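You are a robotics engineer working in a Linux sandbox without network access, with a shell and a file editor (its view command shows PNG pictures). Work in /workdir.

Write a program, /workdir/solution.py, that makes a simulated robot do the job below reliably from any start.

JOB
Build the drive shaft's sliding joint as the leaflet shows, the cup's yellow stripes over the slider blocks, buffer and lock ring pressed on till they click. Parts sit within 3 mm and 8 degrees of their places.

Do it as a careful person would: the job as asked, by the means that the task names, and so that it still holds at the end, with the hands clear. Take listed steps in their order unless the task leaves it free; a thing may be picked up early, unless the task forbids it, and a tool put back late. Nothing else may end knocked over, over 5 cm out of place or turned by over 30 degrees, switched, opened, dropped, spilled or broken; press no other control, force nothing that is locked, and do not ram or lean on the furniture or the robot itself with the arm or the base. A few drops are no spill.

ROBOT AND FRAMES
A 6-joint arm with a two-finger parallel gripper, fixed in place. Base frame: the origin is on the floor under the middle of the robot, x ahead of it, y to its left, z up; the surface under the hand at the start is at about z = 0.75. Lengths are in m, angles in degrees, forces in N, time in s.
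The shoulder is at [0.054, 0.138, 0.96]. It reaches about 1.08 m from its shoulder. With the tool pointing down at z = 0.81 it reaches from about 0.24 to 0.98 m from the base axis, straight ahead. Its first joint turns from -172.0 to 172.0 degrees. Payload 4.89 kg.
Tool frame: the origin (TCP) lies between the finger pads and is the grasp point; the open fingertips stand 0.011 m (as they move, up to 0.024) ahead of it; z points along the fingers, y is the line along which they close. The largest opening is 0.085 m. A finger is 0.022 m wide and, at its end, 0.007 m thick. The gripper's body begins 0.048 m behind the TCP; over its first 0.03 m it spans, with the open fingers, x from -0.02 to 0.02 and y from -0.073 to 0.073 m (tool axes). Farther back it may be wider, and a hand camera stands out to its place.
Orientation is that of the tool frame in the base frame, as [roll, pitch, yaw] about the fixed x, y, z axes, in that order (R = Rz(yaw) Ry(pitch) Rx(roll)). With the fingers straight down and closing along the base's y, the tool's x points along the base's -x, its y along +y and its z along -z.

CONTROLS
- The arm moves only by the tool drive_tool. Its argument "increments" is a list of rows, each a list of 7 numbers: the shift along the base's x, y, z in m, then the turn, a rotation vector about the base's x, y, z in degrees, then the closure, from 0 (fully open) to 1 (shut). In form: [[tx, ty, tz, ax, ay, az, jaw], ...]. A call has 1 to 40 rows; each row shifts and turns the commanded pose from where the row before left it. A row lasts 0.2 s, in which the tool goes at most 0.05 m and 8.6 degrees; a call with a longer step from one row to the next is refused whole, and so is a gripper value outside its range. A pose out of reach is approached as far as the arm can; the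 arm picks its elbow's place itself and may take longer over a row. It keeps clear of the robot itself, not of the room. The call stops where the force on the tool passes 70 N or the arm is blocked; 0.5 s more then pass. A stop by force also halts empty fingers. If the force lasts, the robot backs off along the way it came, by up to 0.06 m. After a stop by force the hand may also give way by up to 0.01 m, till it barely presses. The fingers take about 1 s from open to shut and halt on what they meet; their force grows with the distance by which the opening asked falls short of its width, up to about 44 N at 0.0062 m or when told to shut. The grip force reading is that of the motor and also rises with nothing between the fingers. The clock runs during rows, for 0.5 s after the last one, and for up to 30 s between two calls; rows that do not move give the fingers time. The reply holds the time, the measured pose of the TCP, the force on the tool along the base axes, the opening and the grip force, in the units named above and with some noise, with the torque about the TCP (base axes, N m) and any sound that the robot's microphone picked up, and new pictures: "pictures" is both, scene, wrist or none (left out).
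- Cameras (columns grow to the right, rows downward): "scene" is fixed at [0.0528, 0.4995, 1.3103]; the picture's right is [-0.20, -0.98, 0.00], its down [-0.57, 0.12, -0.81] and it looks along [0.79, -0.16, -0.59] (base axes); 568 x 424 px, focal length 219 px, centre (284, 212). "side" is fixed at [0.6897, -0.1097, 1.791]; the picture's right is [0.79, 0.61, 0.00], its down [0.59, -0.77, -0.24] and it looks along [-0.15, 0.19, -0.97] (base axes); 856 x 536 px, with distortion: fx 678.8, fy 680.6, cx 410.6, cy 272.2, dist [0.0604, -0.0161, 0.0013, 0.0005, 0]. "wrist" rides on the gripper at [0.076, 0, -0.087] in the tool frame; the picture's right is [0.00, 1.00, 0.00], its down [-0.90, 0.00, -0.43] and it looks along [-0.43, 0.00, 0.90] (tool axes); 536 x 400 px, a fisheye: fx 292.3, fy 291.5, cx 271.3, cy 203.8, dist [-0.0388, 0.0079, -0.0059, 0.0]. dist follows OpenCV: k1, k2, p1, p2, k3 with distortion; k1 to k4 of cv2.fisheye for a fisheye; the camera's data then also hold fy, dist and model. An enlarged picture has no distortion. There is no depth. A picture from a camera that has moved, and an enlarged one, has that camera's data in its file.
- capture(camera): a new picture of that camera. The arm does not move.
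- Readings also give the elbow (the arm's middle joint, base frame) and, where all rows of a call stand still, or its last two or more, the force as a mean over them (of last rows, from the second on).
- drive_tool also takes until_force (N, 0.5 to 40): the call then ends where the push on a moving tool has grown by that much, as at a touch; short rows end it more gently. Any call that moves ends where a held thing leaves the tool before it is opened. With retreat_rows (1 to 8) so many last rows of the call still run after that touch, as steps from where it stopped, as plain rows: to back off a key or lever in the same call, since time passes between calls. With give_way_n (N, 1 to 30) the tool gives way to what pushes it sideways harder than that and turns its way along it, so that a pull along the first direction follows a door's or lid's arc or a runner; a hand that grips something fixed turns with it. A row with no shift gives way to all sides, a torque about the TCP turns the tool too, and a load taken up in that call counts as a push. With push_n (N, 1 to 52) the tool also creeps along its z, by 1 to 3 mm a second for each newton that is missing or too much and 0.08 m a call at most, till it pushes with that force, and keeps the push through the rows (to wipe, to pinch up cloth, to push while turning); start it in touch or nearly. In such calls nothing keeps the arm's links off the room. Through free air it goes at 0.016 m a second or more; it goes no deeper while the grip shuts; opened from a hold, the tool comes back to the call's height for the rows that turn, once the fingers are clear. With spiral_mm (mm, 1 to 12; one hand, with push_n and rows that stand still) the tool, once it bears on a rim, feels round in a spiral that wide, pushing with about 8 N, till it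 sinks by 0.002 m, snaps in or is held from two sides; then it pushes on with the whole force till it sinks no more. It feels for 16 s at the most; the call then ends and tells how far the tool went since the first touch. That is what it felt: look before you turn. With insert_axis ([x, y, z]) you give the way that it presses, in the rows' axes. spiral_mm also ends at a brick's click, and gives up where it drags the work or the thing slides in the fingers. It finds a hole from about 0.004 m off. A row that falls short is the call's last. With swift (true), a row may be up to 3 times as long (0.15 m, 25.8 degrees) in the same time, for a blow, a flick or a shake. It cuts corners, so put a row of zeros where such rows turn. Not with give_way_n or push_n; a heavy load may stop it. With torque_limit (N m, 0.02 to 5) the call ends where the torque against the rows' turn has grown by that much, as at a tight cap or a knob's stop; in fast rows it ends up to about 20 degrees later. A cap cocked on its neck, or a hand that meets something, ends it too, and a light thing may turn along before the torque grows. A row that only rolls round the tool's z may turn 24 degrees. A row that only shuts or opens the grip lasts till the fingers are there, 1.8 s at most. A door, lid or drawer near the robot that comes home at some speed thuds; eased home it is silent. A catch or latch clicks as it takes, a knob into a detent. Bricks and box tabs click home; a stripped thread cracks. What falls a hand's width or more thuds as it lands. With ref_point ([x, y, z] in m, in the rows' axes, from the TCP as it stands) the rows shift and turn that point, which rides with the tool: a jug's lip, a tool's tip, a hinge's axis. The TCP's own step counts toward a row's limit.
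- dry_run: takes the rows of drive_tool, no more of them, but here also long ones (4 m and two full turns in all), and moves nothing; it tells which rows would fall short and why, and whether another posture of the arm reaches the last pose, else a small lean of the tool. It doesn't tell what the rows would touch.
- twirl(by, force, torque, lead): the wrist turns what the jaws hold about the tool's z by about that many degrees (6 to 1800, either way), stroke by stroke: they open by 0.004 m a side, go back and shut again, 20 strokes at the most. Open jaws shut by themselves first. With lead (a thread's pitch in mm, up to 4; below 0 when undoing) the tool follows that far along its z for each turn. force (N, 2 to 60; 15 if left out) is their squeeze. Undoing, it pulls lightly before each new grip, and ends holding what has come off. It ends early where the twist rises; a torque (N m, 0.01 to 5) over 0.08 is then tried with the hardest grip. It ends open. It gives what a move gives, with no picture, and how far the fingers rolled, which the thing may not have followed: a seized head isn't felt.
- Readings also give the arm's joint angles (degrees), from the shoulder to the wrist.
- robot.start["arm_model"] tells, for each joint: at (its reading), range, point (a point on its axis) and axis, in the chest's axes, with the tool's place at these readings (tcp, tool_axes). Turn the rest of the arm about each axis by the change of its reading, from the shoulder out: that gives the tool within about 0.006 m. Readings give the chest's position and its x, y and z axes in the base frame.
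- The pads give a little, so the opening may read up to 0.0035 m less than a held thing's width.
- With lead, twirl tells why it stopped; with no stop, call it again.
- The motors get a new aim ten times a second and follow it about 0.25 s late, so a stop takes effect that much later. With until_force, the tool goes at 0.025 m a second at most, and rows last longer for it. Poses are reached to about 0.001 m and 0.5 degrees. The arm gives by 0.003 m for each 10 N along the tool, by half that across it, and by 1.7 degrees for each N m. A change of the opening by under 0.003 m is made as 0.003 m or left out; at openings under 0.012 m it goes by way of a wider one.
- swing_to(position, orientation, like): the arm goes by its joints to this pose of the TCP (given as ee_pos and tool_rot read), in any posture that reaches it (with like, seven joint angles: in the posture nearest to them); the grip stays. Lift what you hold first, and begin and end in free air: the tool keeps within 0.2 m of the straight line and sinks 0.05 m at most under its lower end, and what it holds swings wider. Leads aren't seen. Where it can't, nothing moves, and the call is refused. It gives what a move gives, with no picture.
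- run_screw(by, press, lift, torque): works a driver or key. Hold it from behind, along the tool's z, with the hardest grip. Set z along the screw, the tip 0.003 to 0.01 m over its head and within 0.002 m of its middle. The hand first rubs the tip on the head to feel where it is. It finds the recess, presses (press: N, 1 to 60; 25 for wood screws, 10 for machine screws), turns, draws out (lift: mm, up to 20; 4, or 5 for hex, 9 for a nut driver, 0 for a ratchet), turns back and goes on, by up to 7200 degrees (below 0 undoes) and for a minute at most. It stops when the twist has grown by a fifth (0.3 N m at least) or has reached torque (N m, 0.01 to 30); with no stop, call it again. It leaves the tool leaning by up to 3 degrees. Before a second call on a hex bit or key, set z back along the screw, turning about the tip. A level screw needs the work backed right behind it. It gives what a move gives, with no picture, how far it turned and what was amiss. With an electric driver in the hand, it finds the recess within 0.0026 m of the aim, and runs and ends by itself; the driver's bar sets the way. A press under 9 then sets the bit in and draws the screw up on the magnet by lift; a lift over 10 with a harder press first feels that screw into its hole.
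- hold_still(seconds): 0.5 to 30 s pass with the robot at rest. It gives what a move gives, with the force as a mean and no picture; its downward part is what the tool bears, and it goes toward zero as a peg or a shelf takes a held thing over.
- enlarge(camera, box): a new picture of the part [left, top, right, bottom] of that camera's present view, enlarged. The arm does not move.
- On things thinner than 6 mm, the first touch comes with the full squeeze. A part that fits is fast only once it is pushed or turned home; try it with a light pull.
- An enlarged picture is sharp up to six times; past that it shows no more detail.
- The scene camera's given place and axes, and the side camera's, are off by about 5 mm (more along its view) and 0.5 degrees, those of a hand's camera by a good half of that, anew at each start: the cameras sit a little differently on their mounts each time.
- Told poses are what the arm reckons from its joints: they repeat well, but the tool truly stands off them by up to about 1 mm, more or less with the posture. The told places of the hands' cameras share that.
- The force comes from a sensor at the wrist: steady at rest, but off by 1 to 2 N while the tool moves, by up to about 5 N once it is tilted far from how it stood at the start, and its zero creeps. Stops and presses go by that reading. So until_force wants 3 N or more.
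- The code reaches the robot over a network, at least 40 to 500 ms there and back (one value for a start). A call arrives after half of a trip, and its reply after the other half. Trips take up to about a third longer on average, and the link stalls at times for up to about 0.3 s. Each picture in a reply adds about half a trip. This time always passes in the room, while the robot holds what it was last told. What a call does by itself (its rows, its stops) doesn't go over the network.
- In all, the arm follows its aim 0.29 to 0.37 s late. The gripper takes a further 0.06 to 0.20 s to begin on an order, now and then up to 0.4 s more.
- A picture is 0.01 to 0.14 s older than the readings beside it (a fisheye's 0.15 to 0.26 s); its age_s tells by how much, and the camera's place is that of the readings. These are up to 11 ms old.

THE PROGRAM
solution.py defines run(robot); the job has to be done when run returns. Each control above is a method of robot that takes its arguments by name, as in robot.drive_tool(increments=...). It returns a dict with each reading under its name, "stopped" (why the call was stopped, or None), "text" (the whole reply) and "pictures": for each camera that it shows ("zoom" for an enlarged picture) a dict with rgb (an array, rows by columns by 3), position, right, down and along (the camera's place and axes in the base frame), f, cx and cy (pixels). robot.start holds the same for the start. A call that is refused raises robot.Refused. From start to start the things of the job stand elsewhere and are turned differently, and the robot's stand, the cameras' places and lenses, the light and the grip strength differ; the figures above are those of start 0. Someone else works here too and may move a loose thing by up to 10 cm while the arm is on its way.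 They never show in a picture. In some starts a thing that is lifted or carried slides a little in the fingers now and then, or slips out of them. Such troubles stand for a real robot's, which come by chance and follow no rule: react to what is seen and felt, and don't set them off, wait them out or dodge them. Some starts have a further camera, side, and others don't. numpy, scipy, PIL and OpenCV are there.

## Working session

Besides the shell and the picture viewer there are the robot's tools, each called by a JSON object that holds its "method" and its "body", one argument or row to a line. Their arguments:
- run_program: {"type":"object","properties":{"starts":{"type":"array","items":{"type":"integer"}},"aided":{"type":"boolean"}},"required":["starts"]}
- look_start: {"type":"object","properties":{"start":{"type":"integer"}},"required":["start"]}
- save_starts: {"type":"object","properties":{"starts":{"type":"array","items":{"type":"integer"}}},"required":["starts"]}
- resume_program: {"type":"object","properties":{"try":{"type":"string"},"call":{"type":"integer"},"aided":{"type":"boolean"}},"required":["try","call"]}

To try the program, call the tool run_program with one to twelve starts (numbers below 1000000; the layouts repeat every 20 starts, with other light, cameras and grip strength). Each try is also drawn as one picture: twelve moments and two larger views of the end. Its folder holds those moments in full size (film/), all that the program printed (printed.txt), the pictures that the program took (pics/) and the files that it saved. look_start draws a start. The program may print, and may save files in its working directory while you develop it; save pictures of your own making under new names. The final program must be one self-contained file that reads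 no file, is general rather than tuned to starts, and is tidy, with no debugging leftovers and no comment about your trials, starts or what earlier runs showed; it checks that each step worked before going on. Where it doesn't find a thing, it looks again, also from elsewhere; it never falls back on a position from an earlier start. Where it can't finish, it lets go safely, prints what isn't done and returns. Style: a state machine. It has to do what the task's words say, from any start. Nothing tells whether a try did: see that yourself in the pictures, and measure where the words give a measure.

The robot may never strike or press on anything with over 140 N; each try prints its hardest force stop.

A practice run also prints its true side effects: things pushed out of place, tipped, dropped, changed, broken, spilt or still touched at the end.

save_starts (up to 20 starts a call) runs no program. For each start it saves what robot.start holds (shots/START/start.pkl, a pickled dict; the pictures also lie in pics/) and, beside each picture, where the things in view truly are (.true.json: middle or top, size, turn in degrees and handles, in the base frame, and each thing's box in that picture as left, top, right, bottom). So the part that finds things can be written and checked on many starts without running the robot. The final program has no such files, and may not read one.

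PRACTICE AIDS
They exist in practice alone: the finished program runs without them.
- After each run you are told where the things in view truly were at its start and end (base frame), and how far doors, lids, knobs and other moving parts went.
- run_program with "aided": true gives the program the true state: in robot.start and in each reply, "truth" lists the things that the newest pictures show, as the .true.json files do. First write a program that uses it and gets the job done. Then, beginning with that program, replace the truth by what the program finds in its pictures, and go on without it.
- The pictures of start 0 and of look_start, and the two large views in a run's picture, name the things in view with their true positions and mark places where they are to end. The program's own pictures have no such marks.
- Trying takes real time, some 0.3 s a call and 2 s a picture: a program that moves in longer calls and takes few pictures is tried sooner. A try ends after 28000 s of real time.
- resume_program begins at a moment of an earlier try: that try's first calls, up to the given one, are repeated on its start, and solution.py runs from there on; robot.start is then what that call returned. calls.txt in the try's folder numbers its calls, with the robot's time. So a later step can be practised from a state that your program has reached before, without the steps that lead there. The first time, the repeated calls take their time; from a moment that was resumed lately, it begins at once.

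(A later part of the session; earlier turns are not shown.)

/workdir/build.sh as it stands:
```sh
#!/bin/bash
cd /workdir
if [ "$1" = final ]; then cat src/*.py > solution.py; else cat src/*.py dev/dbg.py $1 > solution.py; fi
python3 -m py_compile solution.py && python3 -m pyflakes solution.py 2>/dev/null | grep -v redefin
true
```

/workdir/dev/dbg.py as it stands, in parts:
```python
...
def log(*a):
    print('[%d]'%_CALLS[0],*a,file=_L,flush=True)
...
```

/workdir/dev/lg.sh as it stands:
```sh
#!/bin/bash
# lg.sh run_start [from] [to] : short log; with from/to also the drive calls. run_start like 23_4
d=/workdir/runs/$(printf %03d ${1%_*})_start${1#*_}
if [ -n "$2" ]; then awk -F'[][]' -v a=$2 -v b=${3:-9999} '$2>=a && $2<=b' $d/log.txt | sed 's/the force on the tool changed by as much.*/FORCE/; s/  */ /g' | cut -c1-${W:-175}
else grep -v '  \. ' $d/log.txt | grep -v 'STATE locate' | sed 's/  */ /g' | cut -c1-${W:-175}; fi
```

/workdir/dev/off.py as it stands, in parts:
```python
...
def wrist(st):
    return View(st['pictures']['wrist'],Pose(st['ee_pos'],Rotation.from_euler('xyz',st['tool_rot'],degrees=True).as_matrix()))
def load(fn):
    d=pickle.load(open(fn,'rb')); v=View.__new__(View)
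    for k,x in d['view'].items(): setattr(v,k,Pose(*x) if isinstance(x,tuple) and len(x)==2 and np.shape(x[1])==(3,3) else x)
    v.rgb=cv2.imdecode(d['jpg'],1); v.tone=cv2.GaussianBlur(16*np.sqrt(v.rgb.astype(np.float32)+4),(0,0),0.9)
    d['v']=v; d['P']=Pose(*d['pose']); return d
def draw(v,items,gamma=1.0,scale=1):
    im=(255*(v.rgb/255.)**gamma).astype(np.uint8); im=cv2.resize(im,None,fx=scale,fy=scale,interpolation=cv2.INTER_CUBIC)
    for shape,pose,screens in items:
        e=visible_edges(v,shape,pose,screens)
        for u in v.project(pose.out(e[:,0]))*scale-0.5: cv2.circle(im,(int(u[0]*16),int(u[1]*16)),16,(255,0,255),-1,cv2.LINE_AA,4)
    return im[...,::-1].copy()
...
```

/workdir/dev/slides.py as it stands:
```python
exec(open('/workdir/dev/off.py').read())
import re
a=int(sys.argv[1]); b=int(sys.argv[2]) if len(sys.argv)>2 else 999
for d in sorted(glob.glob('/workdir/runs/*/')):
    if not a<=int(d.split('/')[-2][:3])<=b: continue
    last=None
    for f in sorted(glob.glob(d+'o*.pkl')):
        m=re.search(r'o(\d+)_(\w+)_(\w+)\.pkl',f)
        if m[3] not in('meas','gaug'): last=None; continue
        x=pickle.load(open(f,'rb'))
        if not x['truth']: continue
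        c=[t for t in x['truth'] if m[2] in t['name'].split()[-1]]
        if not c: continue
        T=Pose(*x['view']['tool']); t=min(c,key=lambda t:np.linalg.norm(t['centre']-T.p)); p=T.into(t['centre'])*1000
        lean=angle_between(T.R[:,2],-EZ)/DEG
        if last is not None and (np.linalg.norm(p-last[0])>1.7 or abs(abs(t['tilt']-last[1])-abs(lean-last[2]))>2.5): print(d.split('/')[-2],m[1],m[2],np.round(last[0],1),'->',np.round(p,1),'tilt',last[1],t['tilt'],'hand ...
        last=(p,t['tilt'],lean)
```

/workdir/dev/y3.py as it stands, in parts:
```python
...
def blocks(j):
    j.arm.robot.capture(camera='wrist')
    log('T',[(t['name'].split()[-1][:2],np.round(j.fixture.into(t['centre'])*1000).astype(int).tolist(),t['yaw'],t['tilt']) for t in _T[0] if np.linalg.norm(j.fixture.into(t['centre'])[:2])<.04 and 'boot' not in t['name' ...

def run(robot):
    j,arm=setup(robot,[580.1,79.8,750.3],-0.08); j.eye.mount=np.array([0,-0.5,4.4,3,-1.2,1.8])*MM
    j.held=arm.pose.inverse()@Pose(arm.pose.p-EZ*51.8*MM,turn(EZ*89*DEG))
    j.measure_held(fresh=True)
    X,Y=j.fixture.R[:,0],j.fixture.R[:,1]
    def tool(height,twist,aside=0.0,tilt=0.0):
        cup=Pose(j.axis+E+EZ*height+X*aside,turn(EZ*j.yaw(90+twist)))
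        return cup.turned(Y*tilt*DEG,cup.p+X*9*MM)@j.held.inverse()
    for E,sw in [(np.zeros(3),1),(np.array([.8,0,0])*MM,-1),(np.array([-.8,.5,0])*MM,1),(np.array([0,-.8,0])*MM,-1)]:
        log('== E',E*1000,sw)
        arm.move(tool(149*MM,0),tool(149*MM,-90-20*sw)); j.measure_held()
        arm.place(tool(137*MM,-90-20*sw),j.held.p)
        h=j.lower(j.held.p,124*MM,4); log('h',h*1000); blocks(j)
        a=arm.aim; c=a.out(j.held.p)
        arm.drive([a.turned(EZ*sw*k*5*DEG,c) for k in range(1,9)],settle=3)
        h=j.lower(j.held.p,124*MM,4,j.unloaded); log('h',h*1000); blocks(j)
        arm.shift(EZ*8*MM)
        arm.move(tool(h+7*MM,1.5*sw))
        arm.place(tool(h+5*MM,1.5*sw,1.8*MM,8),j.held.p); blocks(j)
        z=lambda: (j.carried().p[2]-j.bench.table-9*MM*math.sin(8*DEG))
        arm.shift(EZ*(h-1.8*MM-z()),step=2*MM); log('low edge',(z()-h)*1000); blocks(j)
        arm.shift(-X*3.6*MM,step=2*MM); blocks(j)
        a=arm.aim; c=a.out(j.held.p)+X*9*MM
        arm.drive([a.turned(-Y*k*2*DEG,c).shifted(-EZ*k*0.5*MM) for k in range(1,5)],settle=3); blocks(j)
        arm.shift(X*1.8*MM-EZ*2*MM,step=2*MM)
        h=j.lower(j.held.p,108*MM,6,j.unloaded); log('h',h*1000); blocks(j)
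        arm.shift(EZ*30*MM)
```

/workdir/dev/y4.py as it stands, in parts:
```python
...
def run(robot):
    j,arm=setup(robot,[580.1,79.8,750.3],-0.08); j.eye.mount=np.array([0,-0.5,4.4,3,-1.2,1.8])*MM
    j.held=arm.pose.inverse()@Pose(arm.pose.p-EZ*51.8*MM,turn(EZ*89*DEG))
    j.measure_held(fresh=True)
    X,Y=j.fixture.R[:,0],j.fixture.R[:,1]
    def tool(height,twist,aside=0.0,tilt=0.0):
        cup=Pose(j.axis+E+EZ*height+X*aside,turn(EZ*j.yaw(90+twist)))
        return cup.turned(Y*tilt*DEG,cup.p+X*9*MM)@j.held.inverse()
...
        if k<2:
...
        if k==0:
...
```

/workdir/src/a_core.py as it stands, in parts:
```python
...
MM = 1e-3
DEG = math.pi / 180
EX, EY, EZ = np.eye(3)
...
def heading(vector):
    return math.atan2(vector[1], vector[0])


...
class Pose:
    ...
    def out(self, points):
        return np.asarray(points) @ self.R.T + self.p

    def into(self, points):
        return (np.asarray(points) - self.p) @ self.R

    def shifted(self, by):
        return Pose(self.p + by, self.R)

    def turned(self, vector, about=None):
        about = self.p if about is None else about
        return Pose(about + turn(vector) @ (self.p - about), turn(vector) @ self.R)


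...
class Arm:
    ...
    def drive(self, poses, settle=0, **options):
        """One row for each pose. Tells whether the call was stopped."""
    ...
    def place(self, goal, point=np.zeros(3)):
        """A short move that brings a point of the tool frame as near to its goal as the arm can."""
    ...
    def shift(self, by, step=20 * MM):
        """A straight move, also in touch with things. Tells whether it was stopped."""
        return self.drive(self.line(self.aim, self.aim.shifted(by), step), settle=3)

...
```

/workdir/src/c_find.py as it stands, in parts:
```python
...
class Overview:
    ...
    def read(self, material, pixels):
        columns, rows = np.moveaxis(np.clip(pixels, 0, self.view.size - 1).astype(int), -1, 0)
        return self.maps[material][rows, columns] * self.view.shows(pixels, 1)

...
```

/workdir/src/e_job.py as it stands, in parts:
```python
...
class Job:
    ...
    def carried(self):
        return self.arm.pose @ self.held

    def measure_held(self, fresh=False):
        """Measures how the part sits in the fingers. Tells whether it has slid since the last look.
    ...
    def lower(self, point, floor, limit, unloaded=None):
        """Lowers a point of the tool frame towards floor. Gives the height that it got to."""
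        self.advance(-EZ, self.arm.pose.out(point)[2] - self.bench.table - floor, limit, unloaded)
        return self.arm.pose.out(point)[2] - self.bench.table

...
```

```bash
cd /workdir && W=150 dev/lg.sh 30_10 0 | grep -v 'place\|rest<' | sed 's/, /,/g; s/w52.0 g3.//'
```

```text
[1] fit o001_cup_meas q 0.95 p [580.2 79.9 939.4] moved [-0.3 -0.1 -0. ] rot [-0. -0.1 0. ] err [0.2,-0.1,0.4] yaw 89 tilt 1
[1] == E [0. 0. 0.] 1
[2] . move [ 0.1 -0.1 200.7] [179.9,0.7,140.9] F [-0.1 0.2 -6.6]  
[3] fit o002_cup_meas q 0.82 p [580.3 79.5 939.2] moved [ 0. -0.1 -0. ] rot [-0. -0. 0.] err [0.3,-0.5,0.2] yaw -20 tilt 0
[7] . feel<advance<lower [ -0.6 -0.5 179.8] [179.9,0.7,140.5] F [ 0.8 0.2 -5.8]  !! stopped in row 7: FORCE
[8] . shift<advance<lower [ -0.6 -0.5 179.8] [179.9,0.6,140.5] F [-0.3 0.3 -3.8]  
[9] . shift<advance<lower [ -0.5 -0.5 179.8] [179.8,0.6,140.5] F [-0.4 0.2 -0.7]  
[9] h 128.0073861387634
[10] T [('pi',[0,0,121],91.0,12),('bl',[0,16,120],-90.0,0),('cu',[-1,0,168],-20.0,0)] tq [ 0. -20. 10.]
[11] . [ -1. -0.2 182.5] [179.9,0.8,-179.4] F [ 0.6 -0.9 5.3]  
[11] h 130.708127509776
[12] T [('pi',[0,0,120],93.0,12),('bl',[-1,19,120],-85.0,35),('cu',[-1,0,171],20.0,1)] tq [ 40. -70. -80.]
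[13] . shift [ -0.7 -0.1 185.4] [179.9,0.7,-179.5] F [-0.1 0.1 -7. ]  
[14] . move [ 0.4 -0.2 189.2] [180.0,0.5,-108.1] F [-0.5 0.2 -7. ]  
[16] T [('pi',[0,0,121],92.0,12),('bl',[1,-17,120],93.0,31),('bl',[-1,19,120],-86.0,41),('cu',[7,0,177],91.0,8)] tq [-30. -80. 
[17] . shift [ 8.6 0. 182.8] [172.0,-1.9,-108.0] F [-3.4 1. -4. ]  
[17] low edge -0.415122103408605
[18] T [('pi',[0,0,121],92.0,12),('bl',[1,-17,120],93.0,31),('bl',[-1,19,120],-86.0,41),('cu',[7,0,171],91.0,8)] tq [ 30. 130. 
[19] . shift [ 6.1 0. 181.5] [172.6,-1.8,-108.0] F [ 0.9 0. -7.2]  
[20] T [('pi',[0,0,121],92.0,12),('bl',[1,-17,120],93.0,31),('bl',[-1,18,120],-86.0,45),('cu',[4,0,170],91.0,8)] tq [ -20. -220
[21] . [ -1.1 -0.2 179.3] [-179.8,0.8,-108.1] F [ 3.5 0.1 -6.9]  
[22] T [('pi',[0,0,121],92.0,12),('bl',[1,-17,120],92.0,31),('bl',[-1,18,120],-88.0,45),('cu',[-1,0,168],91.0,1)] tq [ -10. -20
[23] . shift [ 0.2 -0.5 177.3] [179.9,0.7,-108.1] F [-0.1 0.3 -6.6]  
[24] . feel<advance<lower [ 0.3 -0.5 174.1] [179.9,0.6,-108.1] F [ 0.1 0.3 -5.9]  !! stopped in row 5: FORCE
[25] . shift<advance<lower [ 0.3 -0.4 174.1] [180.0,0.6,-108.1] F [-0.1 0.1 -4. ]  
[26] . shift<advance<lower [ 0.3 -0.5 173.9] [179.9,0.7,-108.1] F [-0.4 -0.2 1.4]  
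[26] h 122.10760777329921
[27] T [('pi',[0,0,120],92.0,12),('bl',[0,17,120],-88.0,47),('cu',[0,0,162],91.0,0)] tq [100. 10. 10.]
[28] . shift [ -0.2 -0.2 201.1] [179.9,0.7,-108.1] F [-0.4 0.1 -7.2]  
[28] == E [0.8 0. 0. ] -1
[29] . move [ 0.6 -0.1 200.7] [179.8,0.7,-179.3] F [-0.3 0.3 -6.8]  
[30] fit o003_cup_meas q 0.92 p [580.9 79.6 939.2] moved [-0. -0.1 -0. ] rot [-0. -0. 0.] err [0.9,-0.4,0.2] yaw 20 tilt 0
[33] . feel<advance<lower [ 1. 0.4 182.8] [179.9,0.6,-179.3] F [ 0. 0. -5.3]  !! stopped in row 6: FORCE
[34] . shift<advance<lower [ 1.1 0.4 182.7] [179.8,0.7,-179.3] F [-0.1 0. -4.1]  
[35] . shift<advance<lower [ 1.1 0.3 182.6] [179.8,0.7,-179.3] F [-0.2 -0. -1.2]  
[35] h 130.80774810385265
[36] T [('bl',[1,-17,120],92.0,45),('bl',[0,17,120],-88.0,45),('cu',[1,0,171],20.0,0)] tq [ 10. -10. 10.]
[37] . [ 0.6 0.1 180.8] [-179.8,0.4,140.7] F [-0.2 0.3 -6.6]  
[38] . feel<advance<lower [ 0.9 -0.1 180. ] [-179.8,0.4,140.7] F [-0.2 0.3 -5.7]  !! stopped in row 3: FORCE
[39] . shift<advance<lower [ 0.9 -0.1 179.9] [-179.8,0.4,140.7] F [-0.5 0.2 -3.9]  
[40] . shift<advance<lower [ 1. -0.1 179.9] [-179.9,0.4,140.7] F [-0.5 0.2 -0.9]  
[40] h 128.10718779135388
[41] T [('bl',[0,-16,120],90.0,0),('bl',[-1,16,120],-90.0,0),('cu',[1,0,168],-20.0,0)] tq [ 20. -90. 20.]
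[42] . shift [ 0.9 0.1 186.2] [-179.8,0.4,140.7] F [-0.1 0.4 -7. ]  
[43] . move [ 0.7 0.6 187. ] [179.9,0.4,-111.1] F [ 0.1 0.4 -7.1]  
[48] T [('bl',[0,-16,120],90.0,0),('bl',[-1,16,120],-90.0,0),('cu',[8,1,174],88.0,10)] tq [ 50. 280. -60.]
[49] . shift [ 10.3 1.2 182.6] [171.6,-2.4,-111.1] F [-9.9 4.8 2.5]  
[49] low edge 2.0570708218007883
[50] T [('bl',[0,-16,120],90.0,0),('bl',[-1,16,120],-90.0,0),('cu',[9,2,171],88.0,13)] tq [120. 450. -80.]
[51] . shift [ 9.3 1. 180.6] [172.5,-2.1,-111.0] F [-1.7 2.7 -3.3]  
[52] T [('bl',[0,-16,120],90.0,0),('bl',[-1,16,120],-92.0,2),('cu',[8,2,169],88.0,12)] tq [ 80. -20. 0.]
[53] . [ 1.6 0.6 177.1] [179.8,0.8,-111.1] F [-0.9 3.7 -3.7]  
[54] T [('bl',[-1,-16,120],88.0,7),('bl',[1,16,120],-93.0,0),('cu',[1,1,166],88.0,4)] tq [160. 90. 20.]
[55] . shift [ 2.1 0.7 177. ] [179.3,0.6,-111.1] F [-6. 3.2 2. ]  
[55] h 125.21045413740617
[56] T [('bl',[-1,-16,120],88.0,8),('bl',[1,16,120],-93.0,0),('cu',[2,1,166],88.0,4)] tq [110. 340. 20.]
[57] . shift [ 3.7 0. 204.2] [180.0,0.5,-111.1] F [-0. 0.3 -6.6]  
[57] == E [-0.8 0.5 0. ] 1
[58] . move [ -0.9 0.6 200.9] [-179.9,0.5,140.8] F [-0.1 0.3 -6.7]  
[59] fit o004_cup_meas q 0.56 p [580.5 78.6 939.4] moved [-2. -0.5 -0. ] rot [ 0. 0. -0.] err [1.5,-1.4,0.4] yaw -20 tilt 4
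[59] fit o005_cup_meas q 0.77 p [579.3 79.9 939.3] moved [ 2.5 -0.3 -0. ] rot [-0.1 4. 0. ] err [0.3,-0.1,0.3] yaw -20 tilt 4
[64] . feel<advance<lower [ -1.5 1. 180.5] [-179.9,4.4,141.8] F [-0.9 0.3 -6.1]  !! stopped in row 7: FORCE
[65] . shift<advance<lower [ -1.5 0.9 180.4] [-179.9,4.4,141.8] F [-0.7 0.5 -4. ]  
[66] . shift<advance<lower [ -1.6 1. 180.3] [-179.9,4.5,141.8] F [ 0.2 0.3 -0.9]  
[66] h 128.48462205696765
[67] T [('bl',[1,16,120],-93.0,1),('cu',[-1,0,169],-20.0,1)] tq [ -80. -140. 30.]
[68] . [ -2.6 -0.1 182.7] [179.9,4.6,-178.1] F [-0.9 0.5 4.6]  
[68] h 130.88666762380097
[69] T [('bl',[-1,19,120],-85.0,43),('cu',[-2,0,171],21.0,1)] tq [-40. -10. -70.]
[70] . shift [ -2.7 0.1 186. ] [179.9,4.5,-178.2] F [-0. 0.4 -6.9]  
[71] . move [ -1. -0. 190.1] [179.9,4.4,-106.7] F [ 0.1 0.1 -7. ]  
[75] T [('bl',[1,-17,120],94.0,27),('bl',[-1,19,120],-86.0,45),('cu',[6,0,177],92.0,8)] tq [-50. -60. 0.]
[76] . shift [ 7.6 -0.6 181.8] [172.7,2.1,-107.0] F [ 0.1 0.3 -6.9]  
[76] low edge -1.7390004555794536
[77] T [('bl',[1,-17,120],94.0,26),('bl',[-1,19,120],-87.0,45),('cu',[6,1,170],92.0,8)] tq [-30. -20. -10.]
[78] . shift [ 5.8 -1.1 181.7] [173.0,2.2,-107.1] F [ 4.2 -1.5 -8.1]  
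[79] T [('bl',[1,-17,120],94.0,26),('bl',[-1,19,120],-87.0,46),('cu',[5,0,170],92.0,8)] tq [ -90. -260. -10.]
[80] . [ -1.2 -1. 180.1] [-179.3,4.6,-106.6] F [ 6.1 -0.8 -6.7]  
[81] T [('bl',[1,-17,120],93.0,25),('bl',[-1,18,120],-88.0,45),('cu',[-1,0,168],92.0,0)] tq [ -10. -290. 0.]
[82] . shift [ -0.8 -0.9 176.9] [-179.8,4.5,-106.6] F [ 1.3 -0.4 -6.2]  
[83] . feel<advance<lower [ -0.4 -0.9 174.4] [-179.9,4.5,-106.6] F [ 0.8 -0.2 -4.9]  !! stopped in row 5: FORCE
[84] . shift<advance<lower [ -0.6 -0.9 174.4] [-179.7,4.5,-106.6] F [ 2.2 -0.9 -4.5]  
[85] . shift<advance<lower [ -0.4 -1. 174.2] [-179.9,4.6,-106.6] F [0.5 0. 1.7]  
[85] h 122.38669594301999
[86] T [('bl',[-1,17,120],-86.0,41),('cu',[0,0,163],92.0,0)] tq [-50. -90. -30.]
[87] . shift [ -0.8 -0.9 200.9] [-180.0,4.5,-106.7] F [-0.5 0.3 -6.9]  
[87] == E [ 0. -0.8 0. ] -1
[88] . move [ -2. -1. 200.7] [179.9,4.5,-178.1] F [-0.2 0.3 -6.9]  
[89] fit o006_cup_meas q 0.91 p [579.1 78.8 939.2] moved [ 0.2 -0.1 0. ] rot [-0. -0. 0.] err [0.1,-0.2,0.2] yaw 20 tilt 0
[93] . feel<advance<lower [ -0.9 -1.1 183.7] [179.9,4.4,-178.0] F [-0.2 -0.2 -5. ]  !! stopped in row 6: FORCE
[94] . shift<advance<lower [ -1.2 -1. 183.6] [179.9,4.5,-178.0] F [ 0. -0.2 -3.8]  
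[95] . shift<advance<lower [ -1.2 -1. 183.5] [179.9,4.5,-178.0] F [ 0. -0. -0.9]  
[95] h 131.68459373381492
[96] T [('bl',[0,-16,120],91.0,46),('bl',[-1,18,120],-88.0,42),('cu',[0,-1,171],20.0,0)] tq [40. 10. 0.]
[97] . [ -0.8 0.3 181.5] [-179.8,4.3,141.9] F [-0.3 0.2 -6.4]  
[98] . feel<advance<lower [ -0.5 0.1 180.8] [-179.8,4.3,141.9] F [-0.4 -0.2 -5.6]  !! stopped in row 3: FORCE
[99] . shift<advance<lower [ -0.4 0.1 180.8] [-179.8,4.3,141.9] F [-0.6 0.1 -3.5]  
[100] . shift<advance<lower [ -0.7 0.1 180.7] [-179.9,4.4,141.9] F [ 0.2 -0.5 -0.5]  
[100] h 128.88270600954255
[101] T [('bl',[0,-16,120],89.0,0),('bl',[0,17,120],-90.0,0),('cu',[0,0,168],-20.0,0)] tq [ 0. -110. 0.]
[102] . shift [ -0.8 0.2 186.6] [-179.8,4.3,141.9] F [-0.2 0.3 -6.4]  
[103] . move [ -0.8 -0.9 187.7] [-179.9,4.4,-110.0] F [-0.1 0.1 -6.7]  
[105] T [('bl',[0,-16,120],89.0,1),('bl',[0,17,120],-90.0,0),('cu',[7,0,175],89.0,8)] tq [ 10. -90. -30.]
[106] . shift [ 7.9 -1.3 180.2] [172.4,1.7,-110.4] F [-3.4 0.8 -4.2]  
[106] low edge -1.2914317159113398
[107] T [('bl',[0,-16,120],89.0,1),('bl',[0,17,120],-90.0,0),('cu',[6,0,168],89.0,8)] tq [ 30. 60. -10.]
[108] . shift [ 5.8 -1.4 179.7] [173.0,1.8,-110.4] F [ 2.1 0.5 -6.9]  
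[109] T [('bl',[0,-16,120],88.0,3),('bl',[0,17,120],-90.0,3),('cu',[4,0,168],89.0,7)] tq [ 0. -220. 0.]
[110] . [ -1.1 -1.4 177.7] [-179.8,4.7,-110.0] F [ 3.9 0.3 -5.7]  
[111] T [('bl',[0,-16,120],88.0,2),('bl',[0,17,120],-90.0,2),('cu',[-1,0,166],89.0,0)] tq [ -60. -170. -10.]
[112] . shift [ -0.8 -1.2 174.7] [179.8,4.6,-110.0] F [ 0.3 -0. -6.8]  
[113] . feel<advance<lower [ -0.5 -0.7 160. ] [-179.8,4.5,-110.0] F [-0.5 0.1 -6.3]  
[114] . shift<advance<lower [ -0.6 -0.7 160.1] [-179.8,4.5,-110.0] F [-0.5 0.1 -6.5]  
[114] h 108.28487192769842
[115] T [('bl',[0,-16,120],87.0,0),('bl',[0,17,120],-91.0,0),('cu',[0,0,148],89.0,0)] tq [ 20. -60. 10.]
[116] . shift [ -0.7 -1.3 189.5] [-179.8,4.5,-110.0] F [-0.3 0.5 -6.7]  
```

```bash
cd /workdir
python3 - <<'EOF'
s=open('/workdir/dev/y3.py').read()
s=s[:s.index('    for E,sw in')]
s+='''    E=np.zeros(3)
    def foot(): return j.fixture.into(j.carried().p)*1000
    def fine(goal):
        for _ in range(8):
            e=goal.out(j.held.p)-j.carried().p
            log('   fine',e*1000)
            if np.abs(e[:2]).max()<0.2*MM and abs(e[2])<0.6*MM: break
            whole=np.round(e/MM)*MM; rest=(e-whole)*[1,1,0]
            lever=j.carried().p-arm.pose.p
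            t=np.round(np.cross(lever,rest)/np.dot(lever,lever)/(0.5*DEG))*0.5*DEG
            arm.drive([arm.aim.shifted(whole).turned(t)],settle=3)
    for k,dx in enumerate([0,0.4,-0.4,0.7,-0.7]):
        log('== dx',dx)
        arm.place(tool(137*MM,1.5),j.held.p)
        j.lower(j.held.p,129.6*MM,3); log('foot',foot()); U=j.unloaded
        if k<2:
            arm.shift(X*2*MM,step=2*MM); a=foot(); fa=arm.force-U
            arm.shift(-X*4*MM,step=2*MM); b=foot(); fb=arm.force-U
            arm.shift(X*2*MM,step=2*MM); log('touch',a,fa,b,fb)
            if k==0: c=(a[0]+b[0])/2
        fine(tool(129.6*MM,1.5,(c+dx)*MM)); log('foot',foot(),'yaw %.2f'%(heading(j.carried().R[:,0])/DEG))
        arm.shift(-EZ*3*MM,step=1*MM); log('foot',foot())
        h=j.lower(j.held.p,115*MM,4,U); log('h',h*1000); blocks(j)
        if k==0:
            for d in (X,Y):
                arm.shift(d*2*MM,step=2*MM); a=foot(); fa=arm.force-U
                arm.shift(-d*4*MM,step=2*MM); b=foot(); fb=arm.force-U
                arm.shift(d*2*MM,step=2*MM); log('deep touch',a,fa,b,fb)
        arm.shift(EZ*30*MM); j.measure_held(); blocks(j)
'''
open('/workdir/dev/y4.py','w').write(s)
EOF
./build.sh dev/y4.py
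```

```text
(no output)
```

{"method": "resume_program", "body": {
  "try": "025_start10",
  "call": 246,
  "aided": true
}}

```text
start 10: the program ran to its end; ended at 633 s after 94 calls; force stops 0; side effects: ds cup is still touched; picture: runs/031_start10/film.png
truly, at the start (base frame, m): rubber boot middle [0.692, 0.129, 0.775], turned -174.0 degrees; cross pin middle [0.531, 0.355, 0.765], turned -90.0 degrees; slider block middle [0.65, 0.202, 0.758], turned -38.0 degrees; slider block middle [0.592, 0.358, 0.758], turned 74.0 degrees; striped drive cup middle [0.605, -0.063, 0.79], turned 9.0 degrees; boot band middle [0.697, 0.443, 0.754], turned 111.0 degrees; stub bearing middle [0.547, 0.238, 0.756], turned 57.0 degrees; end buffer middle [0.676, -0.057, 0.756], turned 165.0 degrees; lock ring middle [0.635, -0.2, 0.764], turned -90.0 degrees
truly, at the end (base frame, m): rubber boot middle [0.58, 0.08, 0.83], turned -155.0 degrees; cross pin middle [0.58, 0.08, 0.871], turned 91.0 degrees; slider block middle [0.58, 0.064, 0.87], turned 91.0 degrees; striped drive cup middle [0.58, 0.081, 0.935], turned 91.0 degrees; boot band middle [0.697, 0.443, 0.754], turned 111.0 degrees; stub bearing middle [0.547, 0.238, 0.756], turned 57.0 degrees; lock ring middle [0.635, -0.2, 0.764], turned -90.0 degrees; drive shaft leaflet middle [0.86, 0.073, 0.883], turned -88.0 degrees
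```

```bash
cd /workdir && W=150 dev/lg.sh 31_10 | sed 's/, /,/g; s/w52.0 g3.//'
```

```text
[1] fit o001_cup_meas q 0.95 p [580.2 79.9 939.4] moved [-0.3 -0.1 -0. ] rot [-0. -0.1 0. ] err [0.2,-0.1,0.4] yaw 89 tilt 1
[1] == dx 0
[5] foot [ 0.6 0.5 130.2]
[8] touch [ 1.8 -0.2 129.7] [-1.8 0.4 1. ] [ -1.1 -0. 129.9] [ 0.6 0.1 -0.3]
[8] fine [-0.1 0.5 -0.4]
[9] fine [ 0.3 -0.4 -0.3]
[10] fine [-0.4 0.3 -0.3]
[11] fine [-0.1 -0.3 -0.3]
[12] fine [-0.4 0.2 -0.4]
[13] fine [-0. -0.6 -0.4]
[14] fine [ 0.5 0.2 -0.1]
[15] fine [ 0.3 -0.2 -0.1]
[16] foot [ 0.7 -0.5 129.6] yaw 91.59
[17] foot [ 0.7 -0.5 127.1]
[19] h 115.11314204130852
[20] T [('pi',[0,0,121],92.0,11),('bl',[1,-16,120],91.0,0),('cu',[0,0,156],92.0,1)] tq [ 0. -60. 0.]
[23] deep touch [ 0.8 -0.2 115. ] [-4.1 1.6 0.8] [ -0.4 -0.4 115.2] [ 2.3 0.7 -0.1]
[26] deep touch [ 0.9 0.3 115. ] [-1.8 -2.4 -0.1] [ 0.3 -1. 114.7] [-1.4 3.1 0.3]
[28] fit o002_cup_meas q 0.92 p [580.9 80. 935.1] moved [-0. -0.1 -0. ] rot [-0. -0. 0.] err [-0.1,-0.0,0.1] yaw 91 tilt 1
[29] T [('pi',[0,0,121],92.0,11),('bl',[1,-16,120],91.0,0),('cu',[1,0,185],91.0,1)] tq [-30. -70. -10.]
[29] == dx 0.4
[34] foot [ -0.3 -0.2 128.8]
[37] touch [ 1.1 -0.1 128.4] [-2.3 -0. 0.2] [ -1.1 -0.1 129.5] [ 3.2 -0.3 1.3]
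[37] fine [1.6 0.4 0.4]
[38] fine [-0.4 0. 0.6]
[39] fine [-0. -0.4 -0.4]
[40] fine [ 0.1 -0.1 -0.4]
[40] foot [ 0.7 0.1 130. ] yaw 91.61
[41] foot [ 1. 0.1 126.8]
[43] h 115.21608846349862
[44] T [('pi',[0,0,121],91.0,11),('bl',[1,-16,120],90.0,0),('cu',[1,0,156],91.0,1)] tq [-70. -20. 20.]
[46] fit o003_cup_meas q 0.95 p [581.2 79.9 935.5] moved [-0. -0.1 -0. ] rot [-0. -0. 0.] err [0.2,-0.1,-0.5] yaw 91 tilt 1
[47] T [('pi',[0,0,121],91.0,11),('bl',[1,-16,120],90.0,0),('cu',[1,0,186],91.0,1)] tq [-60. -70. 0.]
[47] == dx -0.4
[51] foot [ 0.8 -0.3 130. ]
[51] fine [-0.9 0.3 -0.4]
[52] fine [-0.1 -0.6 -0.2]
[53] fine [ 0.3 -0.1 -0.4]
[54] fine [-0.2 -0.1 -0.5]
[54] foot [ 0.1 0.1 130.1] yaw 91.70
[55] foot [ -0.1 0.1 126.9]
[57] h 114.31674838242745
[58] T [('pi',[0,0,121],91.0,11),('bl',[1,-16,120],90.0,0),('cu',[0,-1,155],91.0,1)] tq [-40. -90. -20.]
[60] fit o004_cup_meas q 0.95 p [579.2 79.1 934.2] moved [-0. -0.1 -0. ] rot [-0. -0. 0.] err [0.2,0.1,-0.8] yaw 91 tilt 1
[61] T [('pi',[0,0,121],91.0,11),('bl',[1,-16,120],90.0,0),('cu',[-1,-1,185],91.0,1)] tq [-30. -40. -20.]
[61] == dx 0.7
[66] foot [ -0.3 -0.1 129.8]
[66] fine [ 1.4 0.1 -0.2]
[67] fine [ 0.1 0.7 -0.1]
[68] fine [-0.4 -0.3 -0. ]
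[69] fine [ 0.4 -0.2 -0.1]
[70] fine [-0. 0. -0.1]
[70] foot [ 1.1 -0. 129.7] yaw 91.69
[71] foot [ 0.9 -0.1 127.1]
[73] h 114.62108993738495
[74] T [('pi',[0,0,121],92.0,11),('bl',[1,-16,120],91.0,0),('cu',[0,1,155],92.0,1)] tq [-60. 30. 0.]
[76] fit o005_cup_meas q 0.93 p [580.6 81. 934.5] moved [-0.1 -0.1 -0. ] rot [-0.1 0. 0. ] err [0.6,-0.0,-0.5] yaw 91 tilt 1
[77] T [('pi',[0,0,121],92.0,11),('bl',[1,-16,120],91.0,0),('cu',[0,1,185],91.0,1)] tq [ 30. -50. 10.]
[77] == dx -0.7
[81] foot [ 0.3 0.5 129.6]
[81] fine [-0.7 -0.5 -0. ]
[82] fine [-0.3 0.6 0.2]
[83] fine [-0.3 -0.1 0.1]
[84] fine [ 0.7 -0.3 0.1]
[85] fine [ 0.2 0.4 -0.1]
[86] fine [-0. 0.1 -0.1]
[86] foot [ -0.3 -0.1 129.7] yaw 91.71
[87] foot [ -0.3 0.1 126.6]
[89] h 115.41789881061781
[90] T [('pi',[0,0,121],91.0,11),('bl',[0,-16,120],91.0,0),('cu',[0,1,156],91.0,1)] tq [-30. -60. 10.]
[92] fit o006_cup_meas q 0.94 p [580.2 80.7 934.7] moved [-0.1 -0.1 -0. ] rot [-0.1 0. 0. ] err [0.2,-0.3,-0.3] yaw 91 tilt 1
[93] T [('pi',[0,0,121],91.0,11),('bl',[0,-16,120],91.0,0),('cu',[0,1,185],91.0,1)] tq [ 10. -60. -10.]
```

```bash
cd /workdir
for r in 24_7 24_8 25_9 25_11 25_12 25_7 25_8; do echo == $r; d=runs/0${r%_*}_start${r#*_}; grep -B2 'left the tool' $d/log.txt | grep -v 'press_home\|fit\|^--' | sed 's/  */ /g; s/; the commanded.*//; s/, /,/g' | cut -c1-150 | grep -B1 'left the tool' | grep -v '^--'; done; python3 dev/slides.py 22 25 | grep -v cup
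```

```text
== 24_7
[79] . grip<pick [ -8.3 158.1 53.3] [179.9,0.1,-160.1] F [0.4 0. 1.9] w55.3 g2 
[80] . move<pick [ -8.2 157.5 92.6] [-180.0,-0.2,-160.1] F [-0.1 0. -0.4] w54.2 g0 !! stopped in row 6: the held thing left the tool
[80] TROUBLE Setback the arm was stopped: stopped in row 6: the held thing left the tool
== 24_8
[88] . grip<pick [-170.3 105.2 53. ] [-179.9,0.1,-150.0] F [ 0. -0.4 2.6] w55.1 g2 
[89] . move<pick [-169.8 105.1 92.6] [179.9,-0.1,-150.0] F [-0.1 -0.2 -0.4] w54.1 g0 !! stopped in row 6: the held thing left the tool
[89] TROUBLE Setback the arm was stopped: stopped in row 6: the held thing left the tool
== 25_9
[116] . move<travel<insert_pin [-46.4 240.3 200.5] [-179.9,0.1,-97.4] F [0.1 0.2 0.4] w0.0 g35 !! heard: thud | stopped in row 7: the held thing left 
[116] TROUBLE Setback the arm was stopped: stopped in row 7: the held thing left the tool
== 25_11
[81] . feel<pick [121.2 276.7 53.3] [179.7,0.1,-159.8] F [0.9 0.2 0.4] w69.2 g0 
[83] . grip<pick [121. 276.8 53.5] [-179.9,0.2,-159.7] F [0.2 0.1 2. ] w55.2 g16 !! stopped in row 3: the held thing left the tool
[109] . grip<pick [-49.5 249.4 37.2] [-180.0,0.3,-87.9] F [0.3 1.2 0.4] w10.0 g40 
[111] . move<pick [-49.7 249.7 77.1] [-180.0,0.3,-87.9] F [ 0.7 0.1 -0.3] w0.0 g33 !! stopped in row 5: the held thing left the tool
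[111] TROUBLE Setback the arm was stopped: stopped in row 5: the held thing left the tool
[400] . grip<pick [-134. -147.2 50.7] [179.9,0.1,142.3] F [0.1 0. 0.4] w52.0 g35 
[402] . move<pick [-133.6 -148.1 90.4] [180.0,0.1,142.3] F [-0.4 0.7 0. ] w42.4 g0 !! stopped in row 6: the held thing left the tool
[402] TROUBLE Setback the arm was stopped: stopped in row 6: the held thing left the tool
== 25_12
[315] STATE seat_part cup t565 cpu20
[316] . move<travel<seat_part [ 7.4 143. 202.9] [-179.9,0.0,-132.5] F [ 0. 0. -0.3] w42.5 g0 !! stopped in row 4: the held thing left the tool
[316] TROUBLE Setback the arm was stopped: stopped in row 4: the held thing left the tool
[436] STATE seat_part cup t769 cpu25
[437] . move<travel<seat_part [ 21.9 133.9 204. ] [-180.0,-0.1,-128.9] F [0.3 0.2 0.1] w42.5 g0 !! stopped in row 4: the held thing left the tool
[437] TROUBLE Setback the arm was stopped: stopped in row 4: the held thing left the tool
== 25_7
== 25_8
022_start0 057 ring [-0.   0.1 21.6] -> [-0.  0. 22.] tilt 0 12 hand lean 1 1
023_start4 037 pin [-25.7  -0.4  19.9] -> [-26.   -0.3  20.1] tilt 9 11 hand lean 1 5
024_start1 041 pin [-26.6  -0.   21.1] -> [-27.    0.7  20.7] tilt 11 12 hand lean 0 6
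025_start11 025 pin [-25.3  -0.6  22.2] -> [15.1  4.4 71.9] tilt 10 19 hand lean 0 0
025_start12 016 boot [ 0.8 -0.5 29.2] -> [ 0.6 -0.7 32. ] tilt 0 0 hand lean 0 0
025_start7 018 boot [-0.1 -0.9 30.4] -> [-1.1 -0.5 28.8] tilt 0 1 hand lean 0 0
025_start8 049 block [-4.4  1.1 16.6] -> [-6.1  0.3 17.6] tilt 0 0 hand lean 0 0
025_start9 027 pin [-25.5   0.6  20.7] -> [ 23.7 189.5 195.4] tilt 31 79 hand lean 0 0
```

```bash
cd /workdir
grep -n 'boot_exam' runs/024_start7/log.txt | tail -4 | cut -c1-150; grep -n 'boot_exam' runs/024_start8/log.txt | tail -4 | cut -c1-150; ls runs/025_start9/pics/*wrist.png | head -12; cat > /tmp/a.py <<'EOF'
exec(open('/workdir/dev/off.py').read())
f=sorted(glob.glob('/workdir/runs/025_start9/pics/*wrist.png'))
ims=[cv2.resize(cv2.imread(x),(402,300)) for x in (f[2],f[5+2],f[8])]
m=cv2.resize(cv2.imread('/workdir/runs/025_start9/map.png'),(300,300))
sc=cv2.resize(cv2.imread('/workdir/runs/025_start9/pics/000_scene.png'),(402,300))
m2=cv2.resize(cv2.imread('/workdir/runs/025_start12/map.png'),(300,300))
a=np.hstack(ims); b=np.hstack([sc,m,m2,np.zeros((300,204,3),np.uint8)])
cv2.imwrite('/tmp/m.png',np.vstack([a,b]))
EOF
python3 /tmp/a.py
```

```text
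110:[144]  fit o029_boot_exam q 0.38 p [603.6 525.2 775.2] moved [ 7.7 -3.3  0. ] rot [ 0. -0.  0.] err [6.6, 352.2, 1.2] yaw 62 tilt 67
112:[146]  fit o030_boot_exam q 0.20 p [501.8 511.7 775.2] moved [-0.7 12.9  0.1] rot [ 0.  0. -0.] err [-95.2, 338.7, 1.2] yaw 62 tilt 67
114:[148]  fit o031_boot_exam q 0.24 p [604.3 514.9 775.2] moved [ 3.8 18.1  0.1] rot [-0.  0.  0.] err [7.3, 341.9, 1.2] yaw 62 tilt 67
116:[150]  fit o032_boot_exam q 0.25 p [592.5 525.3 775.2] moved [17.8  0.8  0.1] rot [-0. -0.  0.] err [-4.5, 352.3, 1.2] yaw 62 tilt 67
119:[153]  fit o033_boot_exam q 0.29 p [703.5 624.4 774.4] moved [-2.5 -4.1 -0. ] rot [-0. -0.  0.] err [191.5, 353.4, 0.4] yaw 146 tilt 67
121:[155]  fit o034_boot_exam q 0.15 p [506.6 272.3 774.4] moved [-7.6 -8.  -0.1] rot [-0. -0.  0.] err [-5.4, 1.3, 0.4] yaw 146 tilt 67
123:[157]  fit o035_boot_exam q 0.27 p [605.3 624.9 774.5] moved [ 0.  23.7  0.1] rot [-0. -0. -0.] err [93.3, 353.9, 0.5] yaw 146 tilt 67
125:[159]  fit o036_boot_exam q 0.27 p [705.4 622.  774.5] moved [ 2.2 22.8  0.1] rot [-0. -0.  0.] err [193.4, 351.0, 0.5] yaw 146 tilt 67
runs/025_start9/pics/000_wrist.png
runs/025_start9/pics/005_wrist.png
runs/025_start9/pics/042_wrist.png
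runs/025_start9/pics/045_wrist.png
runs/025_start9/pics/047_wrist.png
runs/025_start9/pics/050_wrist.png
runs/025_start9/pics/052_wrist.png
runs/025_start9/pics/055_wrist.png
runs/025_start9/pics/057_wrist.png
runs/025_start9/pics/060_wrist.png
runs/025_start9/pics/062_wrist.png
runs/025_start9/pics/100_wrist.png
```

View /tmp/m.png

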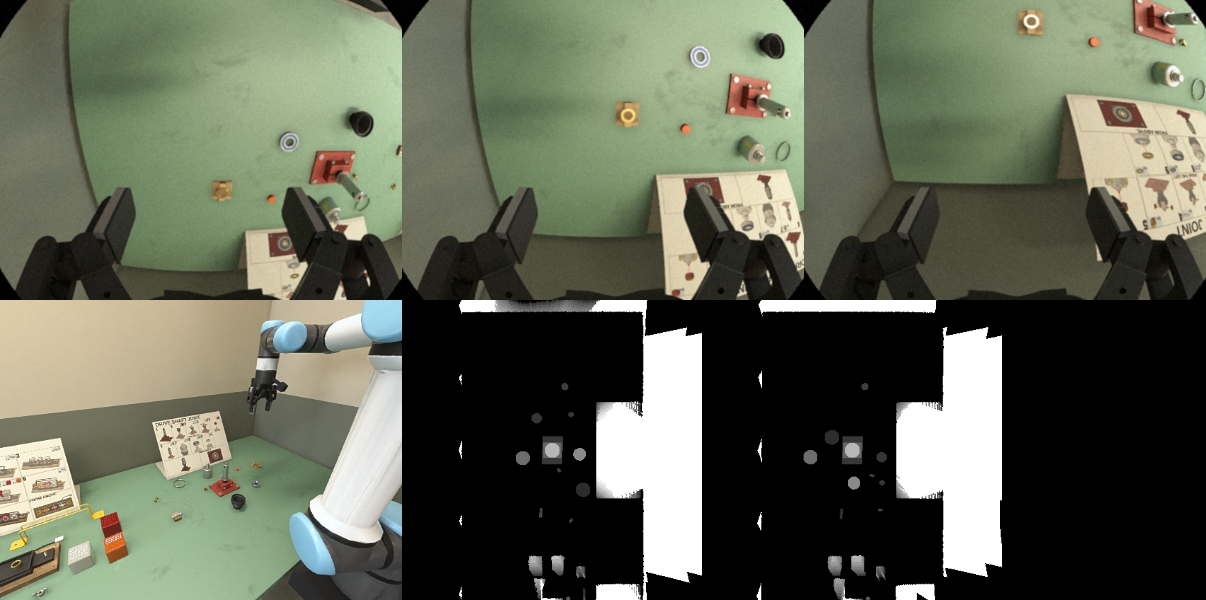

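```bash
cd /workdir && grep 'boot_exam' runs/024_start7/log.txt runs/024_start8/log.txt | grep 'tilt 67' | awk '{print $1,$3,$5,$(NF-6),$(NF-5),$(NF-4)}' | head -30; python3 - <<'EOF'
exec(open('/workdir/dev/off.py').read())
ims=[]
for f in sorted(glob.glob('/workdir/runs/024_start[78]/o*_boot_exam.pkl')):
    d=load(f); 
    t=[t for t in d['truth'] if 'boot' in t['name'].split()[-1]]
    if t and t[0]['tilt']>30 and np.linalg.norm(np.array(t[0]['centre'])-d['P'].p)<0.06:
        print(f,t[0]); ims.append(cv2.resize(draw(d['v'],[],0.5),(560,560)))
cv2.imwrite('/tmp/m.png',np.hstack(ims[:1]+ims[-1:]))
EOF
```

```text
runs/024_start7/log.txt:[88] o019_boot_exam 0.12 [-11.4, -5.9, 1.1]
runs/024_start7/log.txt:[90] o020_boot_exam 0.27 [5.2, 332.1, 1.3]
runs/024_start7/log.txt:[92] o021_boot_exam 0.25 [-93.2, 335.1, 1.2]
runs/024_start7/log.txt:[94] o022_boot_exam 0.09 [-16.9, 5.3, 1.1]
runs/024_start7/log.txt:[114] o023_boot_exam 0.17 [-11.3, -4.5, 1.1]
runs/024_start7/log.txt:[116] o024_boot_exam 0.37 [4.9, 352.9, 1.1]
runs/024_start7/log.txt:[118] o025_boot_exam 0.14 [-11.9, -8.6, 1.1]
runs/024_start7/log.txt:[120] o026_boot_exam 0.25 [-4.8, 352.8, 1.3]
runs/024_start7/log.txt:[122] o027_boot_exam 0.27 [5.4, 365.1, 1.0]
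runs/024_start7/log.txt:[142] o028_boot_exam 0.17 [-7.3, -9.6, 1.1]
runs/024_start7/log.txt:[144] o029_boot_exam 0.38 [6.6, 352.2, 1.2]
runs/024_start7/log.txt:[146] o030_boot_exam 0.20 [-95.2, 338.7, 1.2]
runs/024_start7/log.txt:[148] o031_boot_exam 0.24 [7.3, 341.9, 1.2]
runs/024_start7/log.txt:[150] o032_boot_exam 0.25 [-4.5, 352.3, 1.2]
runs/024_start8/log.txt:[97] o023_boot_exam 0.11 [-12.1, -5.1, 0.3]
runs/024_start8/log.txt:[99] o024_boot_exam 0.10 [11.7, -6.5, 0.4]
runs/024_start8/log.txt:[101] o025_boot_exam 0.14 [-14.2, -10.5, 0.4]
runs/024_start8/log.txt:[103] o026_boot_exam 0.16 [-14.0, -5.1, 0.5]
runs/024_start8/log.txt:[123] o027_boot_exam 0.14 [-12.9, -5.5, 0.4]
runs/024_start8/log.txt:[125] o028_boot_exam 0.30 [193.9, 353.3, 0.5]
runs/024_start8/log.txt:[127] o029_boot_exam 0.31 [193.7, 352.5, 0.4]
runs/024_start8/log.txt:[129] o030_boot_exam 0.24 [200.1, 355.1, 0.3]
runs/024_start8/log.txt:[131] o031_boot_exam 0.21 [181.3, 353.4, 0.5]
runs/024_start8/log.txt:[151] o032_boot_exam 0.15 [-12.7, -5.6, 0.3]
runs/024_start8/log.txt:[153] o033_boot_exam 0.29 [191.5, 353.4, 0.4]
runs/024_start8/log.txt:[155] o034_boot_exam 0.15 [-5.4, 1.3, 0.4]
runs/024_start8/log.txt:[157] o035_boot_exam 0.27 [93.3, 353.9, 0.5]
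runs/024_start8/log.txt:[159] o036_boot_exam 0.27 [193.4, 351.0, 0.5]
/workdir/runs/024_start7/o019_boot_exam.pkl {'name': 'rubber boot', 'centre': [0.597, 0.173, 0.774], 'size': [0.06, 0.06, 0.049], 'yaw': 62.0, 'tilt': 67, 'foot_top_z': [0.729, 0.82]}
/workdir/runs/024_start7/o022_boot_exam.pkl {'name': 'rubber boot', 'centre': [0.597, 0.173, 0.774], 'size': [0.06, 0.06, 0.049], 'yaw': 62.0, 'tilt': 67, 'foot_top_z': [0.729, 0.82]}
/workdir/runs/024_start7/o023_boot_exam.pkl {'name': 'rubber boot', 'centre': [0.597, 0.173, 0.774], 'size': [0.06, 0.06, 0.049], 'yaw': 62.0, 'tilt': 67, 'foot_top_z': [0.729, 0.82]}
/workdir/runs/024_start7/o025_boot_exam.pkl {'name': 'rubber boot', 'centre': [0.597, 0.173, 0.774], 'size': [0.06, 0.06, 0.049], 'yaw': 62.0, 'tilt': 67, 'foot_top_z': [0.729, 0.82]}
/workdir/runs/024_start7/o028_boot_exam.pkl {'name': 'rubber boot', 'centre': [0.597, 0.173, 0.774], 'size': [0.06, 0.06, 0.049], 'yaw': 62.0, 'tilt': 67, 'foot_top_z': [0.729, 0.82]}
/workdir/runs/024_start8/o023_boot_exam.pkl {'name': 'rubber boot', 'centre': [0.512, 0.271, 0.774], 'size': [0.06, 0.06, 0.049], 'yaw': 146.0, 'tilt': 67, 'foot_top_z': [0.728, 0.821]}
/workdir/runs/024_start8/o024_boot_exam.pkl {'name': 'rubber boot', 'centre': [0.512, 0.271, 0.774], 'size': [0.06, 0.06, 0.049], 'yaw': 146.0, 'tilt': 67, 'foot_top_z': [0.728, 0.821]}
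/workdir/runs/024_start8/o025_boot_exam.pkl {'name': 'rubber boot', 'centre': [0.512, 0.271, 0.774], 'size': [0.06, 0.06, 0.049], 'yaw': 146.0, 'tilt': 67, 'foot_top_z': [0.728, 0.821]}
/workdir/runs/024_start8/o026_boot_exam.pkl {'name': 'rubber boot', 'centre': [0.512, 0.271, 0.774], 'size': [0.06, 0.06, 0.049], 'yaw': 146.0, 'tilt': 67, 'foot_top_z': [0.728, 0.821]}
/workdir/runs/024_start8/o027_boot_exam.pkl {'name': 'rubber boot', 'centre': [0.512, 0.271, 0.774], 'size': [0.06, 0.06, 0.049], 'yaw': 146.0, 'tilt': 67, 'foot_top_z': [0.728, 0.821]}
/workdir/runs/024_start8/o032_boot_exam.pkl {'name': 'rubber boot', 'centre': [0.512, 0.271, 0.774], 'size': [0.06, 0.06, 0.049], 'yaw': 146.0, 'tilt': 67, 'foot_top_z': [0.728, 0.821]}
/workdir/runs/024_start8/o034_boot_exam.pkl {'name': 'rubber boot', 'centre': [0.512, 0.271, 0.774], 'size': [0.06, 0.06, 0.049], 'yaw': 146.0, 'tilt': 67, 'foot_top_z': [0.728, 0.821]}
```

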